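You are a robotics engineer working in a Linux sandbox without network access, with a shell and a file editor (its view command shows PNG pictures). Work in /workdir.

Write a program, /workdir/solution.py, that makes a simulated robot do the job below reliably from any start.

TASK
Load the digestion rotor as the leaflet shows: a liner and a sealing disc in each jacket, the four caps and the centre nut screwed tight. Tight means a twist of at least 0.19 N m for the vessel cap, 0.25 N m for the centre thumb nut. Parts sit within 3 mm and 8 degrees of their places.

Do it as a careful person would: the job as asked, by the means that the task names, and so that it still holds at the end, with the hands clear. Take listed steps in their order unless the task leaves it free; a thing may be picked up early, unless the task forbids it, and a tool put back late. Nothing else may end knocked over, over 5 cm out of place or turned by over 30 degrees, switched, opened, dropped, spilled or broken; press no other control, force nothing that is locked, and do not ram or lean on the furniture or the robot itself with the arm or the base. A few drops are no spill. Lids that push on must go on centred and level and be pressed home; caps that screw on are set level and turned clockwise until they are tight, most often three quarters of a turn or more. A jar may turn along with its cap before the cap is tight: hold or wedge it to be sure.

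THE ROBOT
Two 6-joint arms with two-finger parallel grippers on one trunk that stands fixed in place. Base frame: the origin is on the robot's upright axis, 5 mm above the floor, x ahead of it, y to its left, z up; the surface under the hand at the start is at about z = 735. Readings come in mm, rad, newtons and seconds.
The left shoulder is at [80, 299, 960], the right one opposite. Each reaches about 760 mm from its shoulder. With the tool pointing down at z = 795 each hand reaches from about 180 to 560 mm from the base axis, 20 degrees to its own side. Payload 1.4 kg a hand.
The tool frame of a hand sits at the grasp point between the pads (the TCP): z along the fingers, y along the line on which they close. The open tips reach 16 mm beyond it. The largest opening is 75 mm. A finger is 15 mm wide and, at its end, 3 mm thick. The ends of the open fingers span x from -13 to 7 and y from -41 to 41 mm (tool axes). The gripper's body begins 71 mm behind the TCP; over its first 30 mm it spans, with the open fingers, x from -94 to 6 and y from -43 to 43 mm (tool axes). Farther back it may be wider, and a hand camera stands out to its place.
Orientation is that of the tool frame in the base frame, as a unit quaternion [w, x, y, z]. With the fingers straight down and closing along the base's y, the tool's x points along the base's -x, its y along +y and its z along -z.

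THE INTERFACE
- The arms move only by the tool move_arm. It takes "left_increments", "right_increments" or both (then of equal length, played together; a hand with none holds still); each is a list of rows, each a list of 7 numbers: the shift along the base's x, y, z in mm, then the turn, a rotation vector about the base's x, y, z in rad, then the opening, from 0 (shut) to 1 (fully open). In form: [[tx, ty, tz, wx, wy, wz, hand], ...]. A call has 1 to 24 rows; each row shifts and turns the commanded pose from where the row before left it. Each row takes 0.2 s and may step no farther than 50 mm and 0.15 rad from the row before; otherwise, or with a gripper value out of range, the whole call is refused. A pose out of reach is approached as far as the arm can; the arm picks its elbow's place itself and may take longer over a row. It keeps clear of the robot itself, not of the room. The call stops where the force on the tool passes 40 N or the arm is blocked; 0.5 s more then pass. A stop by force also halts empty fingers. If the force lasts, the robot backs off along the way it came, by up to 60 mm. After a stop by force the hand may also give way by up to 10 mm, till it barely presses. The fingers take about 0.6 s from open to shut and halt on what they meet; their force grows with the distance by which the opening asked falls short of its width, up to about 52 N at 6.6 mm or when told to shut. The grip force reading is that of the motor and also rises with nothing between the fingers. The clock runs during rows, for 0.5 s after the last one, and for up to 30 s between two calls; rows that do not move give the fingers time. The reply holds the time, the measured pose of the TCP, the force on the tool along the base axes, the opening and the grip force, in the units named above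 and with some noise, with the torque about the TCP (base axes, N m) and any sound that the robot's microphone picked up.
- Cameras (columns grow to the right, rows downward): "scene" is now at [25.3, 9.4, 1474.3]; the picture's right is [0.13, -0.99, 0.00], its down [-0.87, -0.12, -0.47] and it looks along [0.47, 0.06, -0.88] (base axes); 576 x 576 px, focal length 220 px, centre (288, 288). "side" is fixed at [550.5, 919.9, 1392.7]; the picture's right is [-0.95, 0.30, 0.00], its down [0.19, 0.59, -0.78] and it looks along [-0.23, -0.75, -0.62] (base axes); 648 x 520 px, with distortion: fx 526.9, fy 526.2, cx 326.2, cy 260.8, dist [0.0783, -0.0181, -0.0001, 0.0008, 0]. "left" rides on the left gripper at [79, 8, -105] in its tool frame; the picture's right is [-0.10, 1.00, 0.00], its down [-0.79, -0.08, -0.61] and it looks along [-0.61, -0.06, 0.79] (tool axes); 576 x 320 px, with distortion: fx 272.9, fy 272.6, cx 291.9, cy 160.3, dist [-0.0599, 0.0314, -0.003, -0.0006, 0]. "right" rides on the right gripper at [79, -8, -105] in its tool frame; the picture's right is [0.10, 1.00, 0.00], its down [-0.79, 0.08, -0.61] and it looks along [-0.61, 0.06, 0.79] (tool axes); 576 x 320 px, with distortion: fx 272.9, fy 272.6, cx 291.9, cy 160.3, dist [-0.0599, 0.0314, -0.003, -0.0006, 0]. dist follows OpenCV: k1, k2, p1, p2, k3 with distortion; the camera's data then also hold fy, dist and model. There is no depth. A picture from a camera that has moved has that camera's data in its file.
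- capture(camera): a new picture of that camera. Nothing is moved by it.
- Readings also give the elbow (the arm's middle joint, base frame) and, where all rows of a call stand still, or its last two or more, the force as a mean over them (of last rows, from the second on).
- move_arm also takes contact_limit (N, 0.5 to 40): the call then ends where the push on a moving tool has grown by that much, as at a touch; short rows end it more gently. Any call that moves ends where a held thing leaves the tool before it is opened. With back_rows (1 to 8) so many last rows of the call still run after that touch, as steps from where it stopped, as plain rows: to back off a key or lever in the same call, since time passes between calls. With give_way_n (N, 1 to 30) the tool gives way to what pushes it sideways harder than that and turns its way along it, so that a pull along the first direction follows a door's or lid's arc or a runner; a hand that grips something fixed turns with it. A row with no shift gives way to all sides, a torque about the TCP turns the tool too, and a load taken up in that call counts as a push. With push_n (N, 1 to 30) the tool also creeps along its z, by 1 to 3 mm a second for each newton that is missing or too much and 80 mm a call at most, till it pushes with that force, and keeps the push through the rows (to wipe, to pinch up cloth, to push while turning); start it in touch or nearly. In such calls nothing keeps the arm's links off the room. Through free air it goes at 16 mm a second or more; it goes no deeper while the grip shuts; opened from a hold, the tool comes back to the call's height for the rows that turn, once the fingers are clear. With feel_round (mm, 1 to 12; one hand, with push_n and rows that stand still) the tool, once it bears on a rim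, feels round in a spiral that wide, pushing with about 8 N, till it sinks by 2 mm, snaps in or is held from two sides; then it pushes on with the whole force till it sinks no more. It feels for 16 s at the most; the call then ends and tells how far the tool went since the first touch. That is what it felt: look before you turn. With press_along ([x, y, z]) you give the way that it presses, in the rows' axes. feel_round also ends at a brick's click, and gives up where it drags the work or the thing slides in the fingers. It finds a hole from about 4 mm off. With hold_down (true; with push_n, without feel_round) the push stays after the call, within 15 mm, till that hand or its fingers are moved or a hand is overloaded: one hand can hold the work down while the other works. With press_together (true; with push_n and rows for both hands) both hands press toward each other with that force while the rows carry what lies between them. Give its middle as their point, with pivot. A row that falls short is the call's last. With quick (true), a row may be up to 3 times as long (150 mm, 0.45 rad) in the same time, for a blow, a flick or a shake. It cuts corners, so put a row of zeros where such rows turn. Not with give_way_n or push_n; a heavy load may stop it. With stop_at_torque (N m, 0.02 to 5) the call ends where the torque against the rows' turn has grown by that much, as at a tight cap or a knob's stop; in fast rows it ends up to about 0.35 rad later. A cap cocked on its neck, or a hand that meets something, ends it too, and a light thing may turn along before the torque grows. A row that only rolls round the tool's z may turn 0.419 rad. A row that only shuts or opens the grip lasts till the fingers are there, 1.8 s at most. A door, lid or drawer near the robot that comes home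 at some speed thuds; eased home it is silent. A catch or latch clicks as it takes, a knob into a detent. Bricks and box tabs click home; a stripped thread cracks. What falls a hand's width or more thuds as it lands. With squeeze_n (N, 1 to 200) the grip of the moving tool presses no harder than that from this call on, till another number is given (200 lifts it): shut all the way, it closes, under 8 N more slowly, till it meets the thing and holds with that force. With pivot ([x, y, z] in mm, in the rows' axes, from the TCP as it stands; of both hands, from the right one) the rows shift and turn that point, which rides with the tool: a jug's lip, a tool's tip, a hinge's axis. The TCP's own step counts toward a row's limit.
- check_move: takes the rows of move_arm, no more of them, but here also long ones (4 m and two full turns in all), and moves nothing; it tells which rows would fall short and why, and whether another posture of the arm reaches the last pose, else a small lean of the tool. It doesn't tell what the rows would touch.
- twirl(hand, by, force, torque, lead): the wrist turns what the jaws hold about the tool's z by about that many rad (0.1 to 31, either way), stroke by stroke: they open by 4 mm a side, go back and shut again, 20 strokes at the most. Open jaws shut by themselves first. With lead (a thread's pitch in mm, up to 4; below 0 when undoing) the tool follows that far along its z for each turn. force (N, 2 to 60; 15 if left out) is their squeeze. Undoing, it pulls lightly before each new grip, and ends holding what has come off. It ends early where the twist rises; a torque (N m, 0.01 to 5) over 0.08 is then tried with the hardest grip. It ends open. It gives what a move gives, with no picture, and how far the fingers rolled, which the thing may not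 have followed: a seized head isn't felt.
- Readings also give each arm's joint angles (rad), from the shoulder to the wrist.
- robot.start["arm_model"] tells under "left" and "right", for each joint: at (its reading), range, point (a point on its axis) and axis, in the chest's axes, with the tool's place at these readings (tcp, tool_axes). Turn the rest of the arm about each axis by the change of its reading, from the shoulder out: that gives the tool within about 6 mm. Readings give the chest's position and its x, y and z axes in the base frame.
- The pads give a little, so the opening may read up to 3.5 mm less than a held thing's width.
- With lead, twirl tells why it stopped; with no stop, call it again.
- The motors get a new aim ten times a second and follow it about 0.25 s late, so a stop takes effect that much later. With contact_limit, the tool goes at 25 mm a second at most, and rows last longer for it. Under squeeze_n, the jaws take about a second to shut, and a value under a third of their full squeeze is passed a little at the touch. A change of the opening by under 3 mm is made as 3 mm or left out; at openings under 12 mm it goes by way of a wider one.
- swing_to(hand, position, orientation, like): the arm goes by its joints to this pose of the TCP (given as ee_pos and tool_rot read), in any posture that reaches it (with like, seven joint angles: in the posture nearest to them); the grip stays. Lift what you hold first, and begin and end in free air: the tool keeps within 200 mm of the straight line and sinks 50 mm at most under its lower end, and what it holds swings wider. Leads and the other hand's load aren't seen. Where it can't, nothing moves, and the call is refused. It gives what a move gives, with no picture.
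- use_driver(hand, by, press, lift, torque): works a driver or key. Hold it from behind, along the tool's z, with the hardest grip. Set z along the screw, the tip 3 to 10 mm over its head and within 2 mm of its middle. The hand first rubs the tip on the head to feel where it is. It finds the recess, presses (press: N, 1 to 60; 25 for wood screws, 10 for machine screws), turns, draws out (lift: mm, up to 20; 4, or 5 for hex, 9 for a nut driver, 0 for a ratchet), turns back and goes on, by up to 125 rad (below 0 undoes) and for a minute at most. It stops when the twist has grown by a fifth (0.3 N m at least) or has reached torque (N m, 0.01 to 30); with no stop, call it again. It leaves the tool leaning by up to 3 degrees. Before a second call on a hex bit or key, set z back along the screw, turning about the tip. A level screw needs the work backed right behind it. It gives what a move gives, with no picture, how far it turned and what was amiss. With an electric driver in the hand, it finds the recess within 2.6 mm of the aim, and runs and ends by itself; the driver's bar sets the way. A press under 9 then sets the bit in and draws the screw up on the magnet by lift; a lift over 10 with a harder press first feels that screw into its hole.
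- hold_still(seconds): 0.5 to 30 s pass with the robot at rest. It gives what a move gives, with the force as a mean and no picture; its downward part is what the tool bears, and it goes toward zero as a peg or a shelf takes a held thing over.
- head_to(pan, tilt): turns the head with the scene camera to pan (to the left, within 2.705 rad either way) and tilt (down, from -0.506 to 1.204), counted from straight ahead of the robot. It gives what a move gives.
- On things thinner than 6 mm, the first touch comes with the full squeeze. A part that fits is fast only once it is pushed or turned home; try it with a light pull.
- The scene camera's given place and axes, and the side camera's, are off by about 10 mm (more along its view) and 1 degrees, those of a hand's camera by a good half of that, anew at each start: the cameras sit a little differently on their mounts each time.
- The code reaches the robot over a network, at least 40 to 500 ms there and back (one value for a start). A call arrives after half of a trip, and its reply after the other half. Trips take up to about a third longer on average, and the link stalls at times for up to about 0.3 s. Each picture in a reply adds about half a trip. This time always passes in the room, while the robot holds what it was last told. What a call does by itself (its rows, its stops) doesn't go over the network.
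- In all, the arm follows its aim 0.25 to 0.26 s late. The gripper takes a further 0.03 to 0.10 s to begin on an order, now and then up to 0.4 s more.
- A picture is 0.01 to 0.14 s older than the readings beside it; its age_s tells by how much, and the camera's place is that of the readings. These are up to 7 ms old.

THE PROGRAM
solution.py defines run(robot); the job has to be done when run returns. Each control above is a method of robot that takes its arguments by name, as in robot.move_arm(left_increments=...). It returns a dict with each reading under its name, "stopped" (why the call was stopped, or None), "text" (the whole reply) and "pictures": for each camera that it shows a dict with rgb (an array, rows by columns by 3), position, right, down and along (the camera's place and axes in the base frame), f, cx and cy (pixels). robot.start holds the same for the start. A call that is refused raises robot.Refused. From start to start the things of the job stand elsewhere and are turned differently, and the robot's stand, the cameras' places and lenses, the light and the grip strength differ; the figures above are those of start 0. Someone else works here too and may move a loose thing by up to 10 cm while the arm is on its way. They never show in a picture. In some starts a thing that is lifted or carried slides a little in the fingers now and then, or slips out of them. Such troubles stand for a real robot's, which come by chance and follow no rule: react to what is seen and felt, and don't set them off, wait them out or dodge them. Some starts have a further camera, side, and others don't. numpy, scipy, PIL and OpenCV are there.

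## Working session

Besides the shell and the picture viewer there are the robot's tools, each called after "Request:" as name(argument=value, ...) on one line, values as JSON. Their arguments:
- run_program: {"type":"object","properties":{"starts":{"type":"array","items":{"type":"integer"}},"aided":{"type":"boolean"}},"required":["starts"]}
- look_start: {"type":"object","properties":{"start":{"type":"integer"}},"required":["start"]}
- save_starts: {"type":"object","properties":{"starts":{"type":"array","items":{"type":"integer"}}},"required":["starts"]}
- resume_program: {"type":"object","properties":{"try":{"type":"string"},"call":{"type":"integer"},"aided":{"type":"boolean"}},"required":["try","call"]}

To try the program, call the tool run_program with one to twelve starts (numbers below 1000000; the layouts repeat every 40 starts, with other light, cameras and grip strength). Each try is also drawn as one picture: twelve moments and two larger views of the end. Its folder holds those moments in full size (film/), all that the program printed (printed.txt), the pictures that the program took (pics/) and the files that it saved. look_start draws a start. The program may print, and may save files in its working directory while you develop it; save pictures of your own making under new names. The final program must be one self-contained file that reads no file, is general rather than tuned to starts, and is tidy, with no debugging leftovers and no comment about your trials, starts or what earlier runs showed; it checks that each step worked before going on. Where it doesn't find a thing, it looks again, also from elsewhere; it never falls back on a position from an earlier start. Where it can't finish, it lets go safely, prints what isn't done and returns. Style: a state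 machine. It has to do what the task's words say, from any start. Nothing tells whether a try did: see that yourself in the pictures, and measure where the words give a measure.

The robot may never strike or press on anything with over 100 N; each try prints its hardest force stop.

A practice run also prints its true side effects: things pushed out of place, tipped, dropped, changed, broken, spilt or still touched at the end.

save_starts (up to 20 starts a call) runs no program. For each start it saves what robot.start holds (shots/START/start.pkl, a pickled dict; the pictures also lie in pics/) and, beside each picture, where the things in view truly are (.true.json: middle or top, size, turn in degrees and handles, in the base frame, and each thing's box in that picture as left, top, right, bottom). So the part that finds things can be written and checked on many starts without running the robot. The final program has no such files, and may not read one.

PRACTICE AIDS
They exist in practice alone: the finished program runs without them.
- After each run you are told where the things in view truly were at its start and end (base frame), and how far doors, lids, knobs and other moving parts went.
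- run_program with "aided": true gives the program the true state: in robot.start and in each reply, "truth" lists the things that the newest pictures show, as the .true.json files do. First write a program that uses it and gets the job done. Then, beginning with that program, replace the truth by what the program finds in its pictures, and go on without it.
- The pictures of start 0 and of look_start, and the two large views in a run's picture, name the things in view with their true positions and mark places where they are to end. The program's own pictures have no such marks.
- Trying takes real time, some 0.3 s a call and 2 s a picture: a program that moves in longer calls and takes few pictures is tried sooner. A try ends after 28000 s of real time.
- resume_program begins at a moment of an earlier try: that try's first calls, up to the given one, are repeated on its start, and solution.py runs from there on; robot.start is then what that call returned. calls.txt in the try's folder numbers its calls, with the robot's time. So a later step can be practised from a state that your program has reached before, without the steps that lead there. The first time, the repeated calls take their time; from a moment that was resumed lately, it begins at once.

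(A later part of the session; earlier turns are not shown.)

Request:
run_program(starts=[146,37,38,39,44,45,46,47,48,50,51,52], aided=true)

```text
start 146: the program ran to its end; ended at 1138 s after 654 calls; force stops 0; side effects: none; picture: runs/037_start146/film.png
truly, at the start (base frame, mm): pressure jacket middle [273.0, 366.0, 770.0], turned -81.0 degrees; sample liner middle [292.0, 445.0, 766.0], turned 47.0 degrees; sealing disc middle [360.0, 387.0, 739.0], turned -3.0 degrees; pressure jacket middle [579.0, 539.0, 770.0], turned -113.0 degrees; sample liner middle [615.0, 254.0, 766.0], turned -20.0 degrees; sealing disc middle [306.0, 280.0, 739.0], turned 99.0 degrees; pressure jacket middle [397.0, 325.0, 770.0], turned -13.0 degrees; sample liner middle [490.0, 236.0, 766.0], turned 100.0 degrees; sealing disc middle [628.0, 112.0, 739.0], turned -24.0 degrees; pressure jacket middle [615.0, 401.0, 770.0], turned 128.0 degrees; sample liner middle [264.0, 219.0, 766.0], turned 118.0 degrees; sealing disc middle [350.0, 209.0, 739.0], turned 100.0 degrees; rotor shield middle [482.0, -97.0, 742.0], turned -93.0 degrees; vessel cap middle [330.0, -1.0, 749.0], turned -107.0 degrees; vessel cap middle [300.0, -127.0, 749.0], turned 170.0 degrees; vessel cap middle [686.0, -18.0, 749.0], turned 67.0 degrees
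truly, at the end (base frame, mm): pressure jacket middle [516.0, 135.0, 786.0], turned -90.0 degrees; sample liner middle [517.0, 58.0, 800.0], turned -59.0 degrees; sealing disc middle [517.0, 58.0, 836.0], turned -46.0 degrees; pressure jacket middle [440.0, 56.0, 786.0], turned -90.0 degrees; sample liner middle [439.0, 134.0, 800.0], turned -43.0 degrees; sealing disc middle [440.0, 134.0, 836.0], turned 72.0 degrees; pressure jacket middle [439.0, 134.0, 786.0], turned -30.0 degrees; sample liner middle [440.0, 56.0, 800.0], turned -20.0 degrees; sealing disc middle [516.0, 136.0, 836.0], turned 36.0 degrees; pressure jacket middle [517.0, 57.0, 786.0], turned 90.0 degrees; sample liner middle [516.0, 135.0, 800.0], turned -152.0 degrees; sealing disc middle [440.0, 55.0, 836.0], turned 81.0 degrees; rotor shield middle [482.0, -97.0, 742.0], turned -93.0 degrees; vessel cap middle [517.0, 57.0, 843.0], turned -84.0 degrees; vessel cap middle [439.0, 134.0, 843.0], turned -153.0 degrees; vessel cap middle [516.0, 135.0, 843.0], turned 143.0 degrees
t1138 w1438 n654 [4, 4, 4, 4, 0, 0] 4 survey1 search11 choose44 inspec6 approa33 grasp32 carry24 align16 insert16 releas16 check16 recove9 set_do7 screw4

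start 37: the program ran to its end; ended at 1087 s after 590 calls; force stops 0; side effects: none; picture: runs/037_start37/film.png
truly, at the start (base frame, mm): pressure jacket middle [314.0, 115.0, 785.0], turned -109.0 degrees; sample liner middle [567.0, 393.0, 781.0], turned 113.0 degrees; sealing disc middle [253.0, -192.0, 754.0], turned -106.0 degrees; pressure jacket middle [288.0, 21.0, 785.0], turned 59.0 degrees; sample liner middle [363.0, 206.0, 781.0], turned -142.0 degrees; sealing disc middle [238.0, 201.0, 754.0], turned 177.0 degrees; pressure jacket middle [241.0, 104.0, 785.0], turned -161.0 degrees; sample liner middle [602.0, 256.0, 781.0], turned -83.0 degrees; sealing disc middle [276.0, -116.0, 754.0], turned -68.0 degrees; pressure jacket middle [363.0, 272.0, 785.0], turned -120.0 degrees; sample liner middle [288.0, 259.0, 781.0], turned -148.0 degrees; sealing disc middle [197.0, -190.0, 754.0], turned 63.0 degrees; rotor shield middle [403.0, -249.0, 757.0], turned 3.0 degrees; vessel cap middle [393.0, -388.0, 764.0], turned 0.0 degrees; vessel cap middle [261.0, -504.0, 764.0], turned -59.0 degrees; vessel cap middle [560.0, -223.0, 764.0], turned 91.0 degrees
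truly, at the end (base frame, mm): pressure jacket middle [384.0, -85.0, 801.0], turned -156.0 degrees; sample liner middle [392.0, -7.0, 815.0], turned 59.0 degrees; sealing disc middle [392.0, -7.0, 851.0], turned 57.0 degrees; pressure jacket middle [461.0, -94.0, 801.0], turned -36.0 degrees; sample liner middle [384.0, -86.0, 815.0], turned -167.0 degrees; sealing disc middle [461.0, -94.0, 851.0], turned -19.0 degrees; pressure jacket middle [470.0, -16.0, 801.0], turned -156.0 degrees; sample liner middle [470.0, -16.0, 815.0], turned 37.0 degrees; sealing disc middle [384.0, -85.0, 851.0], turned -99.0 degrees; pressure jacket middle [392.0, -7.0, 801.0], turned -156.0 degrees; sample liner middle [461.0, -94.0, 815.0], turned -119.0 degrees; sealing disc middle [470.0, -17.0, 851.0], turned 40.0 degrees; rotor shield middle [403.0, -249.0, 757.0], turned 3.0 degrees; vessel cap middle [384.0, -85.0, 858.0], turned 57.0 degrees; vessel cap middle [392.0, -7.0, 858.0], turned 99.0 degrees; vessel cap middle [461.0, -94.0, 858.0], turned 68.0 degrees
t1086 w1307 n590 [4, 4, 4, 4, 0, 0] 4 survey1 search9 choose35 inspec4 approa26 grasp26 carry22 align17 insert17 releas17 check17 recove6 set_do3 screw4

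start 38: the program ran to its end; ended at 2582 s after 1279 calls; force stops 0; side effects: mw cap on the floor; picture: runs/037_start38/film.png
truly, at the start (base frame, mm): pressure jacket middle [611.0, 620.0, 777.0], turned -35.0 degrees; sample liner middle [646.0, 418.0, 773.0], turned 8.0 degrees; sealing disc middle [637.0, 519.0, 746.0], turned -151.0 degrees; pressure jacket middle [413.0, 396.0, 777.0], turned 1.0 degrees; sample liner middle [354.0, 370.0, 773.0], turned -151.0 degrees; sealing disc middle [344.0, 468.0, 746.0], turned -176.0 degrees; pressure jacket middle [403.0, 464.0, 777.0], turned 101.0 degrees; sample liner middle [379.0, 733.0, 773.0], turned -61.0 degrees; sealing disc middle [366.0, 285.0, 746.0], turned 74.0 degrees; pressure jacket middle [331.0, 632.0, 777.0], turned 84.0 degrees; sample liner middle [404.0, 573.0, 773.0], turned 146.0 degrees; sealing disc middle [384.0, 0.0, 746.0], turned 57.0 degrees; rotor shield middle [560.0, 5.0, 749.0], turned -94.0 degrees; vessel cap middle [605.0, -149.0, 756.0], turned 100.0 degrees; vessel cap middle [402.0, -116.0, 756.0], turned 49.0 degrees; vessel cap middle [737.0, -186.0, 756.0], turned -161.0 degrees
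truly, at the end (base frame, mm): pressure jacket middle [496.0, 212.0, 793.0], turned -18.0 degrees; sample liner middle [558.0, 303.0, 807.0], turned -89.0 degrees; sealing disc middle [497.0, 212.0, 843.0], turned -150.0 degrees; pressure jacket middle [558.0, 303.0, 793.0], turned 161.0 degrees; sample liner middle [482.0, 288.0, 807.0], turned -168.0 degrees; sealing disc middle [558.0, 303.0, 843.0], turned -178.0 degrees; pressure jacket middle [572.0, 227.0, 793.0], turned 41.0 degrees; sample liner middle [497.0, 212.0, 807.0], turned -19.0 degrees; sealing disc middle [571.0, 227.0, 843.0], turned 65.0 degrees; pressure jacket middle [482.0, 288.0, 793.0], turned 101.0 degrees; sample liner middle [572.0, 227.0, 807.0], turned 49.0 degrees; sealing disc middle [482.0, 288.0, 843.0], turned 79.0 degrees; rotor shield middle [560.0, 5.0, 749.0], turned -94.0 degrees; vessel cap middle [558.0, 303.0, 850.0], turned 173.0 degrees; vessel cap middle [572.0, 227.0, 850.0], turned 92.0 degrees; vessel cap middle [765.0, 921.0, 21.0], turned -95.0 degrees
t2582 w2575 n1279 [4, 4, 4, 3, 0, 0] 3 survey1 search19 choose60 inspec6 approa41 grasp40 carry26 recove11 align18 insert17 releas15 check15 set_do14 screw3 finish1 report1

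start 39: the program ran to its end; ended at 1403 s after 769 calls; force stops 0; side effects: none; picture: runs/037_start39/film.png
truly, at the start (base frame, mm): pressure jacket middle [469.0, 231.0, 770.0], turned -119.0 degrees; sample liner middle [480.0, 137.0, 766.0], turned 77.0 degrees; sealing disc middle [452.0, 41.0, 739.0], turned -2.0 degrees; pressure jacket middle [633.0, 9.0, 770.0], turned 159.0 degrees; sample liner middle [399.0, 235.0, 766.0], turned 35.0 degrees; sealing disc middle [285.0, 212.0, 739.0], turned -33.0 degrees; pressure jacket middle [343.0, 121.0, 770.0], turned -93.0 degrees; sample liner middle [513.0, 332.0, 766.0], turned -100.0 degrees; sealing disc middle [612.0, -51.0, 739.0], turned -167.0 degrees; pressure jacket middle [632.0, 95.0, 770.0], turned -171.0 degrees; sample liner middle [624.0, -133.0, 766.0], turned 171.0 degrees; sealing disc middle [291.0, -9.0, 739.0], turned 34.0 degrees; rotor shield middle [503.0, -362.0, 742.0], turned -1.0 degrees; vessel cap middle [358.0, -251.0, 749.0], turned -154.0 degrees; vessel cap middle [491.0, -501.0, 749.0], turned 2.0 degrees; vessel cap middle [313.0, -334.0, 749.0], turned 27.0 degrees
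truly, at the end (base frame, mm): pressure jacket middle [422.0, -75.0, 786.0], turned -161.0 degrees; sample liner middle [407.0, -152.0, 800.0], turned 50.0 degrees; sealing disc middle [422.0, -75.0, 836.0], turned -65.0 degrees; pressure jacket middle [499.0, -89.0, 786.0], turned 79.0 degrees; sample liner middle [422.0, -75.0, 800.0], turned 174.0 degrees; sealing disc middle [500.0, -89.0, 836.0], turned -82.0 degrees; pressure jacket middle [407.0, -152.0, 786.0], turned -101.0 degrees; sample liner middle [499.0, -89.0, 800.0], turned 109.0 degrees; sealing disc middle [407.0, -152.0, 836.0], turned -130.0 degrees; pressure jacket middle [484.0, -166.0, 786.0], turned -41.0 degrees; sample liner middle [484.0, -167.0, 800.0], turned -162.0 degrees; sealing disc middle [485.0, -167.0, 836.0], turned -100.0 degrees; rotor shield middle [503.0, -362.0, 742.0], turned -1.0 degrees; vessel cap middle [422.0, -75.0, 843.0], turned -72.0 degrees; vessel cap middle [499.0, -89.0, 843.0], turned 47.0 degrees; vessel cap middle [484.0, -166.0, 843.0], turned 12.0 degrees
t1403 w1688 n769 [4, 4, 4, 4, 0, 0] 4 survey1 search12 choose52 inspec5 approa40 grasp38 carry26 align17 insert16 releas16 check16 set_do11 recove11 screw4

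start 44: the program ran to its end; ended at 1166 s after 675 calls; force stops 0; side effects: none; picture: runs/037_start44/film.png
truly, at the start (base frame, mm): pressure jacket middle [303.0, 433.0, 784.0], turned 6.0 degrees; sample liner middle [522.0, 442.0, 780.0], turned -99.0 degrees; sealing disc middle [458.0, 168.0, 753.0], turned -117.0 degrees; pressure jacket middle [417.0, 413.0, 784.0], turned 76.0 degrees; sample liner middle [342.0, 265.0, 780.0], turned -74.0 degrees; sealing disc middle [399.0, 226.0, 753.0], turned 78.0 degrees; pressure jacket middle [273.0, 238.0, 784.0], turned -72.0 degrees; sample liner middle [299.0, 333.0, 780.0], turned -150.0 degrees; sealing disc middle [385.0, -189.0, 753.0], turned 31.0 degrees; pressure jacket middle [619.0, 225.0, 784.0], turned -70.0 degrees; sample liner middle [609.0, 63.0, 780.0], turned -89.0 degrees; sealing disc middle [267.0, -294.0, 753.0], turned -2.0 degrees; rotor shield middle [513.0, -255.0, 756.0], turned -173.0 degrees; vessel cap middle [539.0, -409.0, 763.0], turned -165.0 degrees; vessel cap middle [300.0, -162.0, 763.0], turned -166.0 degrees; vessel cap middle [428.0, -457.0, 763.0], turned -91.0 degrees
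truly, at the end (base frame, mm): pressure jacket middle [405.0, -32.0, 800.0], turned -158.0 degrees; sample liner middle [415.0, 45.0, 814.0], turned -168.0 degrees; sealing disc middle [414.0, 45.0, 850.0], turned -137.0 degrees; pressure jacket middle [415.0, 45.0, 800.0], turned 22.0 degrees; sample liner middle [492.0, 35.0, 814.0], turned -36.0 degrees; sealing disc middle [492.0, 35.0, 850.0], turned -85.0 degrees; pressure jacket middle [493.0, 35.0, 800.0], turned -37.0 degrees; sample liner middle [405.0, -32.0, 814.0], turned -174.0 degrees; sealing disc middle [405.0, -32.0, 850.0], turned 45.0 degrees; pressure jacket middle [483.0, -42.0, 800.0], turned 143.0 degrees; sample liner middle [483.0, -43.0, 814.0], turned -130.0 degrees; sealing disc middle [482.0, -43.0, 850.0], turned 60.0 degrees; rotor shield middle [513.0, -255.0, 756.0], turned -173.0 degrees; vessel cap middle [493.0, 35.0, 857.0], turned -97.0 degrees; vessel cap middle [415.0, 45.0, 857.0], turned -137.0 degrees; vessel cap middle [483.0, -42.0, 857.0], turned -87.0 degrees
t1166 w1529 n675 [4, 4, 4, 4, 0, 0] 4 survey1 search11 choose45 inspec5 approa32 grasp30 carry22 align16 insert16 releas16 check16 set_do7 recove7 drag2 screw4

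start 45: the program ran to its end; ended at 1161 s after 596 calls; force stops 0; side effects: none; picture: runs/037_start45/film.png
truly, at the start (base frame, mm): pressure jacket middle [292.0, 35.0, 786.0], turned 139.0 degrees; sample liner middle [206.0, 245.0, 782.0], turned -140.0 degrees; sealing disc middle [258.0, -149.0, 755.0], turned -46.0 degrees; pressure jacket middle [379.0, 322.0, 786.0], turned 56.0 degrees; sample liner middle [337.0, 389.0, 782.0], turned 25.0 degrees; sealing disc middle [556.0, 119.0, 755.0], turned 21.0 degrees; pressure jacket middle [407.0, 506.0, 786.0], turned 121.0 degrees; sample liner middle [538.0, 268.0, 782.0], turned -74.0 degrees; sealing disc middle [350.0, -201.0, 755.0], turned -87.0 degrees; pressure jacket middle [517.0, 460.0, 786.0], turned -152.0 degrees; sample liner middle [307.0, 281.0, 782.0], turned 19.0 degrees; sealing disc middle [286.0, 136.0, 755.0], turned 47.0 degrees; rotor shield middle [488.0, -180.0, 758.0], turned 28.0 degrees; vessel cap middle [322.0, -273.0, 765.0], turned 95.0 degrees; vessel cap middle [495.0, -382.0, 765.0], turned 81.0 degrees; vessel cap middle [654.0, -9.0, 765.0], turned 155.0 degrees
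truly, at the end (base frame, mm): pressure jacket middle [473.0, 80.0, 802.0], turned -142.0 degrees; sample liner middle [407.0, -9.0, 816.0], turned -142.0 degrees; sealing disc middle [258.0, -149.0, 755.0], turned -46.0 degrees; pressure jacket middle [407.0, -9.0, 802.0], turned -22.0 degrees; sample liner middle [485.0, 3.0, 816.0], turned -65.0 degrees; sealing disc middle [556.0, 119.0, 755.0], turned 21.0 degrees; pressure jacket middle [395.0, 69.0, 802.0], turned 39.0 degrees; sample liner middle [504.0, 342.0, 761.0], turned 3.0 degrees; sealing disc middle [350.0, -201.0, 755.0], turned -87.0 degrees; pressure jacket middle [485.0, 3.0, 802.0], turned 158.0 degrees; sample liner middle [396.0, 69.0, 816.0], turned -12.0 degrees; sealing disc middle [286.0, 136.0, 755.0], turned 47.0 degrees; rotor shield middle [488.0, -180.0, 758.0], turned 28.0 degrees; vessel cap middle [322.0, -273.0, 765.0], turned 95.0 degrees; vessel cap middle [495.0, -382.0, 765.0], turned 81.0 degrees; vessel cap middle [654.0, -9.0, 765.0], turned 155.0 degrees
t1160 w1729 n596 [4, 3, 0, 0, 0, 0] 0 survey1 search11 choose55 inspec4 approa36 grasp32 carry11 align7 insert7 releas7 check7 recove8 set_do4 drag8 finish1 report1

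start 46: the program ran to its end; ended at 1304 s after 534 calls; force stops 0; side effects: mw liner on the floor; picture: runs/037_start46/film.png
truly, at the start (base frame, mm): pressure jacket middle [318.0, 331.0, 773.0], turned -42.0 degrees; sample liner middle [459.0, 244.0, 769.0], turned -148.0 degrees; sealing disc middle [323.0, 172.0, 742.0], turned -5.0 degrees; pressure jacket middle [415.0, 316.0, 773.0], turned 105.0 degrees; sample liner middle [312.0, 417.0, 769.0], turned 177.0 degrees; sealing disc middle [311.0, -37.0, 742.0], turned -32.0 degrees; pressure jacket middle [605.0, 125.0, 773.0], turned 139.0 degrees; sample liner middle [617.0, 209.0, 769.0], turned 118.0 degrees; sealing disc middle [304.0, 269.0, 742.0], turned 101.0 degrees; pressure jacket middle [491.0, 328.0, 773.0], turned -24.0 degrees; sample liner middle [242.0, 152.0, 769.0], turned -177.0 degrees; sealing disc middle [284.0, 27.0, 742.0], turned 62.0 degrees; rotor shield middle [535.0, -362.0, 745.0], turned 85.0 degrees; vessel cap middle [367.0, -312.0, 752.0], turned 35.0 degrees; vessel cap middle [357.0, -560.0, 752.0], turned 83.0 degrees; vessel cap middle [627.0, -88.0, 752.0], turned -63.0 degrees
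truly, at the end (base frame, mm): pressure jacket middle [394.0, -81.0, 789.0], turned -157.0 degrees; sample liner middle [394.0, -81.0, 803.0], turned -42.0 degrees; sealing disc middle [289.0, 137.0, 742.0], turned 30.0 degrees; pressure jacket middle [471.0, -91.0, 789.0], turned -38.0 degrees; sample liner middle [481.0, -13.0, 803.0], turned 165.0 degrees; sealing disc middle [311.0, -37.0, 742.0], turned -32.0 degrees; pressure jacket middle [481.0, -13.0, 789.0], turned -157.0 degrees; sample liner middle [404.0, -3.0, 803.0], turned 81.0 degrees; sealing disc middle [304.0, 269.0, 742.0], turned 101.0 degrees; pressure jacket middle [404.0, -4.0, 789.0], turned -96.0 degrees; sample liner middle [-524.0, 317.0, 9.0], turned -146.0 degrees; sealing disc middle [284.0, 27.0, 742.0], turned 62.0 degrees; rotor shield middle [535.0, -362.0, 745.0], turned 85.0 degrees; vessel cap middle [367.0, -312.0, 752.0], turned 35.0 degrees; vessel cap middle [357.0, -560.0, 752.0], turned 83.0 degrees; vessel cap middle [627.0, -88.0, 752.0], turned -63.0 degrees
t1304 w1759 n534 [4, 3, 0, 0, 0, 0] 0 survey1 search10 choose37 inspec5 approa19 grasp18 carry11 recove13 align7 insert7 releas7 check7 set_do6 drag8 finish1 report1

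start 47: the program ran to its end; ended at 1253 s after 749 calls; force stops 0; side effects: none; picture: runs/037_start47/film.png
truly, at the start (base frame, mm): pressure jacket middle [576.0, 156.0, 785.0], turned 18.0 degrees; sample liner middle [318.0, 425.0, 781.0], turned -161.0 degrees; sealing disc middle [243.0, 116.0, 754.0], turned -165.0 degrees; pressure jacket middle [272.0, -12.0, 785.0], turned 31.0 degrees; sample liner middle [555.0, 356.0, 781.0], turned -145.0 degrees; sealing disc middle [293.0, 338.0, 754.0], turned 131.0 degrees; pressure jacket middle [408.0, 449.0, 785.0], turned 116.0 degrees; sample liner middle [553.0, 12.0, 781.0], turned -41.0 degrees; sealing disc middle [230.0, -174.0, 754.0], turned 5.0 degrees; pressure jacket middle [227.0, 255.0, 785.0], turned -122.0 degrees; sample liner middle [408.0, 149.0, 781.0], turned -108.0 degrees; sealing disc middle [312.0, 119.0, 754.0], turned -145.0 degrees; rotor shield middle [359.0, -287.0, 757.0], turned 105.0 degrees; vessel cap middle [451.0, -459.0, 764.0], turned -66.0 degrees; vessel cap middle [351.0, -509.0, 764.0], turned 14.0 degrees; vessel cap middle [616.0, -76.0, 764.0], turned 117.0 degrees
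truly, at the end (base frame, mm): pressure jacket middle [462.0, -38.0, 801.0], turned -86.0 degrees; sample liner middle [379.0, 36.0, 815.0], turned 127.0 degrees; sealing disc middle [380.0, 36.0, 851.0], turned -120.0 degrees; pressure jacket middle [384.0, -43.0, 801.0], turned -147.0 degrees; sample liner middle [457.0, 41.0, 815.0], turned -138.0 degrees; sealing disc middle [462.0, -38.0, 851.0], turned 38.0 degrees; pressure jacket middle [379.0, 36.0, 801.0], turned 34.0 degrees; sample liner middle [383.0, -43.0, 815.0], turned -74.0 degrees; sealing disc middle [383.0, -43.0, 851.0], turned -111.0 degrees; pressure jacket middle [457.0, 40.0, 801.0], turned -147.0 degrees; sample liner middle [462.0, -38.0, 815.0], turned -110.0 degrees; sealing disc middle [457.0, 41.0, 851.0], turned 123.0 degrees; rotor shield middle [359.0, -287.0, 757.0], turned 105.0 degrees; vessel cap middle [384.0, -43.0, 858.0], turned -8.0 degrees; vessel cap middle [462.0, -38.0, 858.0], turned 51.0 degrees; vessel cap middle [379.0, 36.0, 858.0], turned 96.0 degrees
t1253 w1642 n749 [4, 4, 4, 4, 0, 0] 4 survey1 search12 choose53 inspec5 approa41 grasp37 carry23 recove11 align17 insert17 releas16 check16 set_do9 screw4

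start 48: the program ran to its end; ended at 1600 s after 785 calls; force stops 0; side effects: none; picture: runs/037_start48/film.png
truly, at the start (base frame, mm): pressure jacket middle [347.0, 135.0, 779.0], turned -33.0 degrees; sample liner middle [652.0, 400.0, 775.0], turned -144.0 degrees; sealing disc middle [461.0, 112.0, 748.0], turned -130.0 degrees; pressure jacket middle [559.0, 176.0, 779.0], turned -6.0 degrees; sample liner middle [471.0, 354.0, 775.0], turned 22.0 degrees; sealing disc middle [370.0, -38.0, 748.0], turned 49.0 degrees; pressure jacket middle [543.0, 415.0, 779.0], turned 155.0 degrees; sample liner middle [493.0, 209.0, 775.0], turned -97.0 degrees; sealing disc middle [718.0, -20.0, 748.0], turned -170.0 degrees; pressure jacket middle [534.0, 341.0, 779.0], turned 173.0 degrees; sample liner middle [558.0, 94.0, 775.0], turned -169.0 degrees; sealing disc middle [370.0, 226.0, 748.0], turned 177.0 degrees; rotor shield middle [744.0, -241.0, 751.0], turned 21.0 degrees; vessel cap middle [560.0, -341.0, 758.0], turned -49.0 degrees; vessel cap middle [541.0, -552.0, 758.0], turned -128.0 degrees; vessel cap middle [396.0, -335.0, 758.0], turned 160.0 degrees
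truly, at the end (base frame, mm): pressure jacket middle [580.0, -95.0, 795.0], turned 87.0 degrees; sample liner middle [583.0, -18.0, 809.0], turned -98.0 degrees; sealing disc middle [503.0, -92.0, 845.0], turned -152.0 degrees; pressure jacket middle [502.0, -92.0, 795.0], turned 28.0 degrees; sample liner middle [581.0, -95.0, 809.0], turned -59.0 degrees; sealing disc middle [505.0, -15.0, 835.0], turned 67.0 degrees; pressure jacket middle [583.0, -18.0, 795.0], turned 87.0 degrees; sample liner middle [503.0, -92.0, 809.0], turned 13.0 degrees; sealing disc middle [704.0, -39.0, 748.0], turned -171.0 degrees; pressure jacket middle [506.0, -14.0, 795.0], turned 88.0 degrees; sample liner middle [523.0, 97.0, 755.0], turned 173.0 degrees; sealing disc middle [581.0, -95.0, 845.0], turned 171.0 degrees; rotor shield middle [744.0, -241.0, 751.0], turned 21.0 degrees; vessel cap middle [560.0, -341.0, 758.0], turned -49.0 degrees; vessel cap middle [541.0, -552.0, 758.0], turned -128.0 degrees; vessel cap middle [396.0, -335.0, 758.0], turned 160.0 degrees
t1590 w2064 n785 [4, 4, 3, 0, 0, 0] 0 survey1 search15 choose80 drag14 inspec5 approa51 grasp25 carry14 recove7 align10 insert10 releas10 check11 set_do9 finish1 report1

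start 50: the program ran to its end; ended at 1402 s after 645 calls; force stops 0; side effects: none; picture: runs/037_start50/film.png
truly, at the start (base frame, mm): pressure jacket middle [581.0, 488.0, 777.0], turned 159.0 degrees; sample liner middle [633.0, 301.0, 773.0], turned -140.0 degrees; sealing disc middle [235.0, -53.0, 746.0], turned -88.0 degrees; pressure jacket middle [501.0, 395.0, 777.0], turned 123.0 degrees; sample liner middle [620.0, 180.0, 773.0], turned -157.0 degrees; sealing disc middle [256.0, 20.0, 746.0], turned 94.0 degrees; pressure jacket middle [303.0, 396.0, 777.0], turned 122.0 degrees; sample liner middle [430.0, 289.0, 773.0], turned 62.0 degrees; sealing disc middle [263.0, 123.0, 746.0], turned 170.0 degrees; pressure jacket middle [559.0, 48.0, 777.0], turned 65.0 degrees; sample liner middle [442.0, 462.0, 773.0], turned -33.0 degrees; sealing disc middle [218.0, -157.0, 746.0], turned 139.0 degrees; rotor shield middle [364.0, -150.0, 749.0], turned -2.0 degrees; vessel cap middle [239.0, -365.0, 756.0], turned 5.0 degrees; vessel cap middle [505.0, -356.0, 756.0], turned -146.0 degrees; vessel cap middle [569.0, -88.0, 756.0], turned -66.0 degrees
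truly, at the end (base frame, mm): pressure jacket middle [472.0, 75.0, 793.0], turned 137.0 degrees; sample liner middle [471.0, 75.0, 807.0], turned 47.0 degrees; sealing disc middle [396.0, 91.0, 843.0], turned -49.0 degrees; pressure jacket middle [396.0, 92.0, 793.0], turned 77.0 degrees; sample liner middle [378.0, 17.0, 807.0], turned -135.0 degrees; sealing disc middle [453.0, -2.0, 843.0], turned 129.0 degrees; pressure jacket middle [454.0, -2.0, 793.0], turned 76.0 degrees; sample liner middle [396.0, 91.0, 807.0], turned 9.0 degrees; sealing disc middle [378.0, 17.0, 843.0], turned 139.0 degrees; pressure jacket middle [378.0, 17.0, 793.0], turned 136.0 degrees; sample liner middle [454.0, -2.0, 807.0], turned -155.0 degrees; sealing disc middle [471.0, 74.0, 843.0], turned -40.0 degrees; rotor shield middle [364.0, -150.0, 749.0], turned -2.0 degrees; vessel cap middle [454.0, -2.0, 850.0], turned 14.0 degrees; vessel cap middle [396.0, 92.0, 850.0], turned -57.0 degrees; vessel cap middle [472.0, 75.0, 850.0], turned -43.0 degrees
t1401 w1629 n645 [4, 4, 4, 4, 0, 0] 4 survey1 search9 choose49 inspec4 approa37 grasp27 carry21 align16 insert16 releas16 check16 recove6 set_do5 drag3 screw4

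start 51: the program ran to its end; ended at 1343 s after 769 calls; force stops 0; side effects: none; picture: runs/037_start51/film.png
truly, at the start (base frame, mm): pressure jacket middle [365.0, 91.0, 787.0], turned -17.0 degrees; sample liner middle [470.0, 210.0, 783.0], turned -67.0 degrees; sealing disc middle [468.0, 146.0, 756.0], turned 36.0 degrees; pressure jacket middle [568.0, 306.0, 787.0], turned 162.0 degrees; sample liner middle [730.0, 55.0, 783.0], turned -112.0 degrees; sealing disc middle [752.0, 197.0, 756.0], turned -103.0 degrees; pressure jacket middle [544.0, 118.0, 787.0], turned 151.0 degrees; sample liner middle [577.0, 403.0, 783.0], turned 6.0 degrees; sealing disc middle [336.0, -169.0, 756.0], turned -173.0 degrees; pressure jacket middle [473.0, 367.0, 787.0], turned 96.0 degrees; sample liner middle [541.0, 235.0, 783.0], turned -9.0 degrees; sealing disc middle [478.0, 280.0, 756.0], turned 24.0 degrees; rotor shield middle [497.0, -234.0, 759.0], turned -111.0 degrees; vessel cap middle [655.0, -285.0, 766.0], turned 48.0 degrees; vessel cap middle [541.0, -523.0, 766.0], turned -177.0 degrees; vessel cap middle [740.0, -210.0, 766.0], turned -18.0 degrees
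truly, at the end (base frame, mm): pressure jacket middle [542.0, 23.0, 803.0], turned -40.0 degrees; sample liner middle [606.0, -68.0, 817.0], turned 86.0 degrees; sealing disc middle [529.0, -54.0, 853.0], turned 16.0 degrees; pressure jacket middle [620.0, 9.0, 803.0], turned -40.0 degrees; sample liner middle [542.0, 22.0, 817.0], turned -133.0 degrees; sealing disc middle [620.0, 9.0, 853.0], turned -155.0 degrees; pressure jacket middle [606.0, -68.0, 803.0], turned 80.0 degrees; sample liner middle [529.0, -54.0, 817.0], turned -147.0 degrees; sealing disc middle [542.0, 22.0, 853.0], turned -143.0 degrees; pressure jacket middle [529.0, -54.0, 803.0], turned 80.0 degrees; sample liner middle [620.0, 9.0, 817.0], turned -158.0 degrees; sealing disc middle [606.0, -69.0, 853.0], turned -8.0 degrees; rotor shield middle [497.0, -234.0, 759.0], turned -111.0 degrees; vessel cap middle [606.0, -68.0, 860.0], turned 86.0 degrees; vessel cap middle [529.0, -54.0, 860.0], turned -124.0 degrees; vessel cap middle [842.0, -192.0, 766.0], turned 69.0 degrees
t1342 w1643 n769 [4, 4, 4, 3, 0, 0] 3 survey1 search16 choose52 inspec6 approa36 grasp33 carry22 align15 insert15 releas15 check15 recove9 set_do10 screw3 finish1 report1

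start 52: the program ran to its end; ended at 2579 s after 1351 calls; force stops 0; side effects: none; picture: runs/037_start52/film.png
truly, at the start (base frame, mm): pressure jacket middle [350.0, 49.0, 773.0], turned 173.0 degrees; sample liner middle [435.0, 294.0, 769.0], turned -144.0 degrees; sealing disc middle [325.0, 135.0, 742.0], turned 45.0 degrees; pressure jacket middle [337.0, 241.0, 773.0], turned 8.0 degrees; sample liner middle [431.0, 397.0, 769.0], turned 44.0 degrees; sealing disc middle [242.0, 183.0, 742.0], turned 33.0 degrees; pressure jacket middle [304.0, 410.0, 773.0], turned 148.0 degrees; sample liner middle [240.0, 305.0, 769.0], turned 106.0 degrees; sealing disc middle [294.0, -32.0, 742.0], turned 7.0 degrees; pressure jacket middle [435.0, 602.0, 773.0], turned 43.0 degrees; sample liner middle [592.0, 287.0, 769.0], turned 41.0 degrees; sealing disc middle [267.0, 44.0, 742.0], turned 29.0 degrees; rotor shield middle [550.0, -103.0, 745.0], turned -81.0 degrees; vessel cap middle [402.0, -165.0, 752.0], turned 73.0 degrees; vessel cap middle [474.0, -426.0, 752.0], turned -23.0 degrees; vessel cap middle [592.0, -230.0, 752.0], turned 5.0 degrees
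truly, at the end (base frame, mm): pressure jacket middle [448.0, 47.0, 789.0], turned 99.0 degrees; sample liner middle [449.0, 48.0, 803.0], turned 173.0 degrees; sealing disc middle [525.0, 60.0, 839.0], turned 45.0 degrees; pressure jacket middle [525.0, 60.0, 789.0], turned -21.0 degrees; sample liner middle [437.0, 125.0, 803.0], turned -4.0 degrees; sealing disc middle [513.0, 137.0, 839.0], turned 124.0 degrees; pressure jacket middle [513.0, 137.0, 789.0], turned 158.0 degrees; sample liner middle [513.0, 136.0, 803.0], turned 151.0 degrees; sealing disc middle [436.0, 126.0, 839.0], turned 47.0 degrees; pressure jacket middle [437.0, 125.0, 789.0], turned -22.0 degrees; sample liner middle [525.0, 60.0, 803.0], turned -171.0 degrees; sealing disc middle [109.0, 125.0, 55.0], turned -108.0 degrees; rotor shield middle [550.0, -103.0, 745.0], turned -81.0 degrees; vessel cap middle [402.0, -165.0, 752.0], turned 73.0 degrees; vessel cap middle [474.0, -426.0, 752.0], turned -23.0 degrees; vessel cap middle [655.0, -200.0, 752.0], turned 6.0 degrees
t2579 w2717 n1351 [4, 4, 3, 0, 0, 0] 0 survey1 search9 choose35 inspec5 approa22 grasp22 carry15 align11 insert11 releas11 check11 recove6 set_do6 drag4
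```

```bash
cd /workdir; ls runs/037*/snaps.pkl | wc -l; python dev/sm.py '037*' | sed -e 's/<TESTDROP the held thing [a-z ]*>/<T>/g; s/\[REC[0-9]*\]//g; s/SEARCH/S/g' | cut -c1-1000
```

```text
12
037_start146  S14 J J55:gc <T> S65 J J96:gc <T> S107 J J139:g[down] J L183:gc <T> S195 L L L250:gc <T> S260 L265:g[down] L278:g[down] L L314:g[down] L D D378:gc <T> S390 D D417:gc <T> S428 D433:gc <T> S445 D450:g[down] D464: D D485:g[down] S499 D C521:gcairS C541:gc <T> S552 C555:gcairS C576:g <T> S588 C591:gcairS C611:g[down] C627:gcairS
037_start37  S13 J J J J L L182:g <T> S191 L L L242:g[down] L261:g[down] L D305:gc <T> S316 S323 D327:gc <T> S338 D D D381:gca(HB)ir(T z3.5 l4.2) D D417:g[down] S436 D439:gca(HB)ir C463:gc <T> S475 C478:gcairS C500:gc <T> S510 C513:gcairS C532:gcairS C553:gc <T> S563 C566:gcairS
037_start38  S14 J19:gc <T> S29 J36:gcair(T z-2.7 l2.1) J63:gc <T> S74 J81:gc <T> S94 J103:g[down] J118:g[down] J133:gcaia(HT)iacair J205:(FLIP) J208:g[down] S223 J227:g[down] J L269:g[down] J283:g[down] J L329:gc <T> S342 L353:gc <T> S365 L L395:gc <T> S408 L413:g[down] S429 L L464:g[down] L479:g[down] L L522:g[down] L538:g[down] S551 L D D D620:gc <T> S632 D D655:g <T> S665 D C689:gc <T> S699 C703:gcairS C724:g[down] C740:gc <T> S752 C756:gcairS C776:g[down] C792:gcairS C818:g[down] C835:gc <T> S847 S925 S1016 S1098 S1183 finish <Not done: 1 x cap not in place, 1 x shield not in place, 1 x centre nut not in place>
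037_start39  S13 J J J81:g[down] J J128:g[down] J149:gc <T> S161 J168:g[down] J184:g[down] J L224:gc <T> S234 L L259:g <T> S270 L275:gc <T> S286 L291:g[down] L L325:g[down] L D359:g[down] L377:g[down] L394:g[down] L409:g[down] L D448:gc <T> S458 D462: S466 D D495:gc <T> S507 D510:gc <T> S521 D525:gca(HB)ir D D565:g <there is nothing between the fingers> D578: D583:gca(HF)[down] D C623:gc <T> S637 C640:gcairS C666:gc <T> S678 C681:gcairS C712:gcairS C736:gc <T> S748 C751:gcairS
037_start44  S14 J J J J104:g[down] J123:gc <T> S133 J L L188:gc <T> S198 L L227:gc <T> S240 L246:g[down] L260:g[down] L drag drag S316 L324:g[down] S340 L344:g[down] S358 L D386:g <T> S395 D D421:gc <T> S431 D D457:gc <T> S467 D472:g[down] D486: D D520:g[down] D535: D C564:gc <T> S574 C578:gcairS C602:gcairS C622:gcairS C652:gcairS
037_start45  S14 J J J73:gc <T> S83 J J111:g[down] J L149:gc <DROP4> S159 L172:gc <T> S184 L L238:gc <T> S249 L254:g[down] L L300:g[down] L315:g[down] L drag <the arm is held back> drag <the arm is held back> drag <the arm is held back> drag <the arm is held back> drag drag drag drag S421 L448: L451:g L457:g L463:g L469:g L475:g L481:g L487:g L493:g L499:g S505 L512: S515 S522 L528: S531 L538: L541:g L547:g L553:g L559:g L565:g L571:g L577:g L583:g S589 finish <Not done: 1 x liner not in place, 4 x sealing disc not in place, 4 x cap not in place, 1 x>
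037_start46  S14 J19:gc <T> S30 J J J99:gc <T> S110 J117:g[down] J J161:(FLIP) J164:g[down] J178:g[down] J L228:g <T> S239 L270:gc <T> S280 L285:gc <T> S295 L L324:g[down] L L366:g[down] L380:g[down] L drag <stopped in row 18 (left hand): the arm was blocked (arm near th> drag <stopped in row 4 (left hand): the arm was blocked (arm near the> drag <a row fell short> drag <a row fell short> drag <a row fell short> drag <a row fell short> drag <stopped in row 9 (right hand): the arm was blocked (arm near th> drag <a row fell short> S456 S478 S492 S498 finish <Not done: 1 x liner not in place, 4 x sealing disc not in place, 4 x cap not in place, 1 x>
037_start47  S14 J19:gc <T> S30 J37:gc <T> S48 J J80:g <T> S89 J J129:(FLIP) J133:(FLIP) J137:g[down] J J181:g[down] J197:gc <DROP6> S207 L212:g[down] J225: J228:g[down] J242:g[down] J L L L L354:gc <T> S368 L374:g L380:g[down] L397:g[down] L412:gcaiair D D473:gc <T> S483 D488:g <T> S498 D D522:g <a row fell short> D528:gc <T> S541 D546:g[down] D561: D D586:g[down] S603 D C637:gc <T> S649 C652:gcairS C672:gcairS C691:gcairS C713:g <T> S722 C726:gcairS
037_start48  S14 drag drag drag drag drag drag J98:gc <T> S109 S115 J S155 J161:gc <T> S173 J J205:g[down] J223:g[down] J J267:g[down] J282:g[down] J L326:g <T> S338 L343:gc <T>(F z117.5 l0.1) L356:g <T> S367 L372:g[down] <T> S382 L387:g[down] L L428:g[down] S445 L L474:(FLIP) L478: L481:(FLIP) L484: L487:(FLIP) L490: drag L502:(FLIP) L505: drag drag L527:(FLIP) L530: drag drag L553:(FLIP) L556: drag drag L578:(FLIP) L581: drag L593:(FLIP) L596: L599:(FLIP) L603: S606 L613:(FLIP) L617: L620:(FLIP) L624: L627:(FLIP) L631: L634:(FLIP) L638: L641:g[down] L656:g[down] S672 L D696:gcair(F z14.9 l0.2) D D737:gc <T> S747 D S778 S781 S783 finish <Not done: 1 x sealing disc not in place, 4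 x cap not in place, 1 x shield not in place, 1 >
037_start50  S14 J J J S94 J L130:g <T> S140 L L166:gc <T> S176 L L201:g[down] L L237:(FLIP) L240: L243:(FLIP) L246: drag L260:(FLIP) L263: L266:(FLIP) L269: drag drag L298:(FLIP) L301: L304:g[down] L317:g[down] L330:gc <DROP4> S342 L347:g[down] L D D D442:gc <T> S456 D D482:gc <T> S496 D503:g[down] S523 D C546:gcairS C572:gcairS C589:gcairS C609:gc <DROP11> S620 C623:gcairS
037_start51  S14 J J55:gc <T> S66 J J110:gc <T> S122 J128:g[down] J145:g[down] J J196:g[down] J211:(FLIP) J214:g[down] J L259:g <T> S271 L276:gc <T> S289 L294:gc <T> S305 L310:g[down] L L353:g[down] S369 L L394:g[down] S410 L L436:(FLIP) L441:g[down] L454:g[down] L D D516:gc <T> S526 D D D584:g[down] D599: D C630:gcairS C653:gc <T> S663 C666:gcairS C698:gcairS C721:gc <T> S731 <a row fell short> S734 S743 S745 S753 S761 finish <Not done: 1 x cap not in place, 1 x shield not in place, 1 x centre nut not in place>
037_start52  S14 J J J J119:g <T> S130 J250:g[down] J265:g[down] J L L335:gc <T> S346 L460:gc <T> S471 L L602:g[down] L615:g[down] L L651:g[down] <DROP4> S666 S766 drag drag drag drag L916:g[down] L D D970:gc <T> S981 D D1112:gc <T> S1122 D S1248
```

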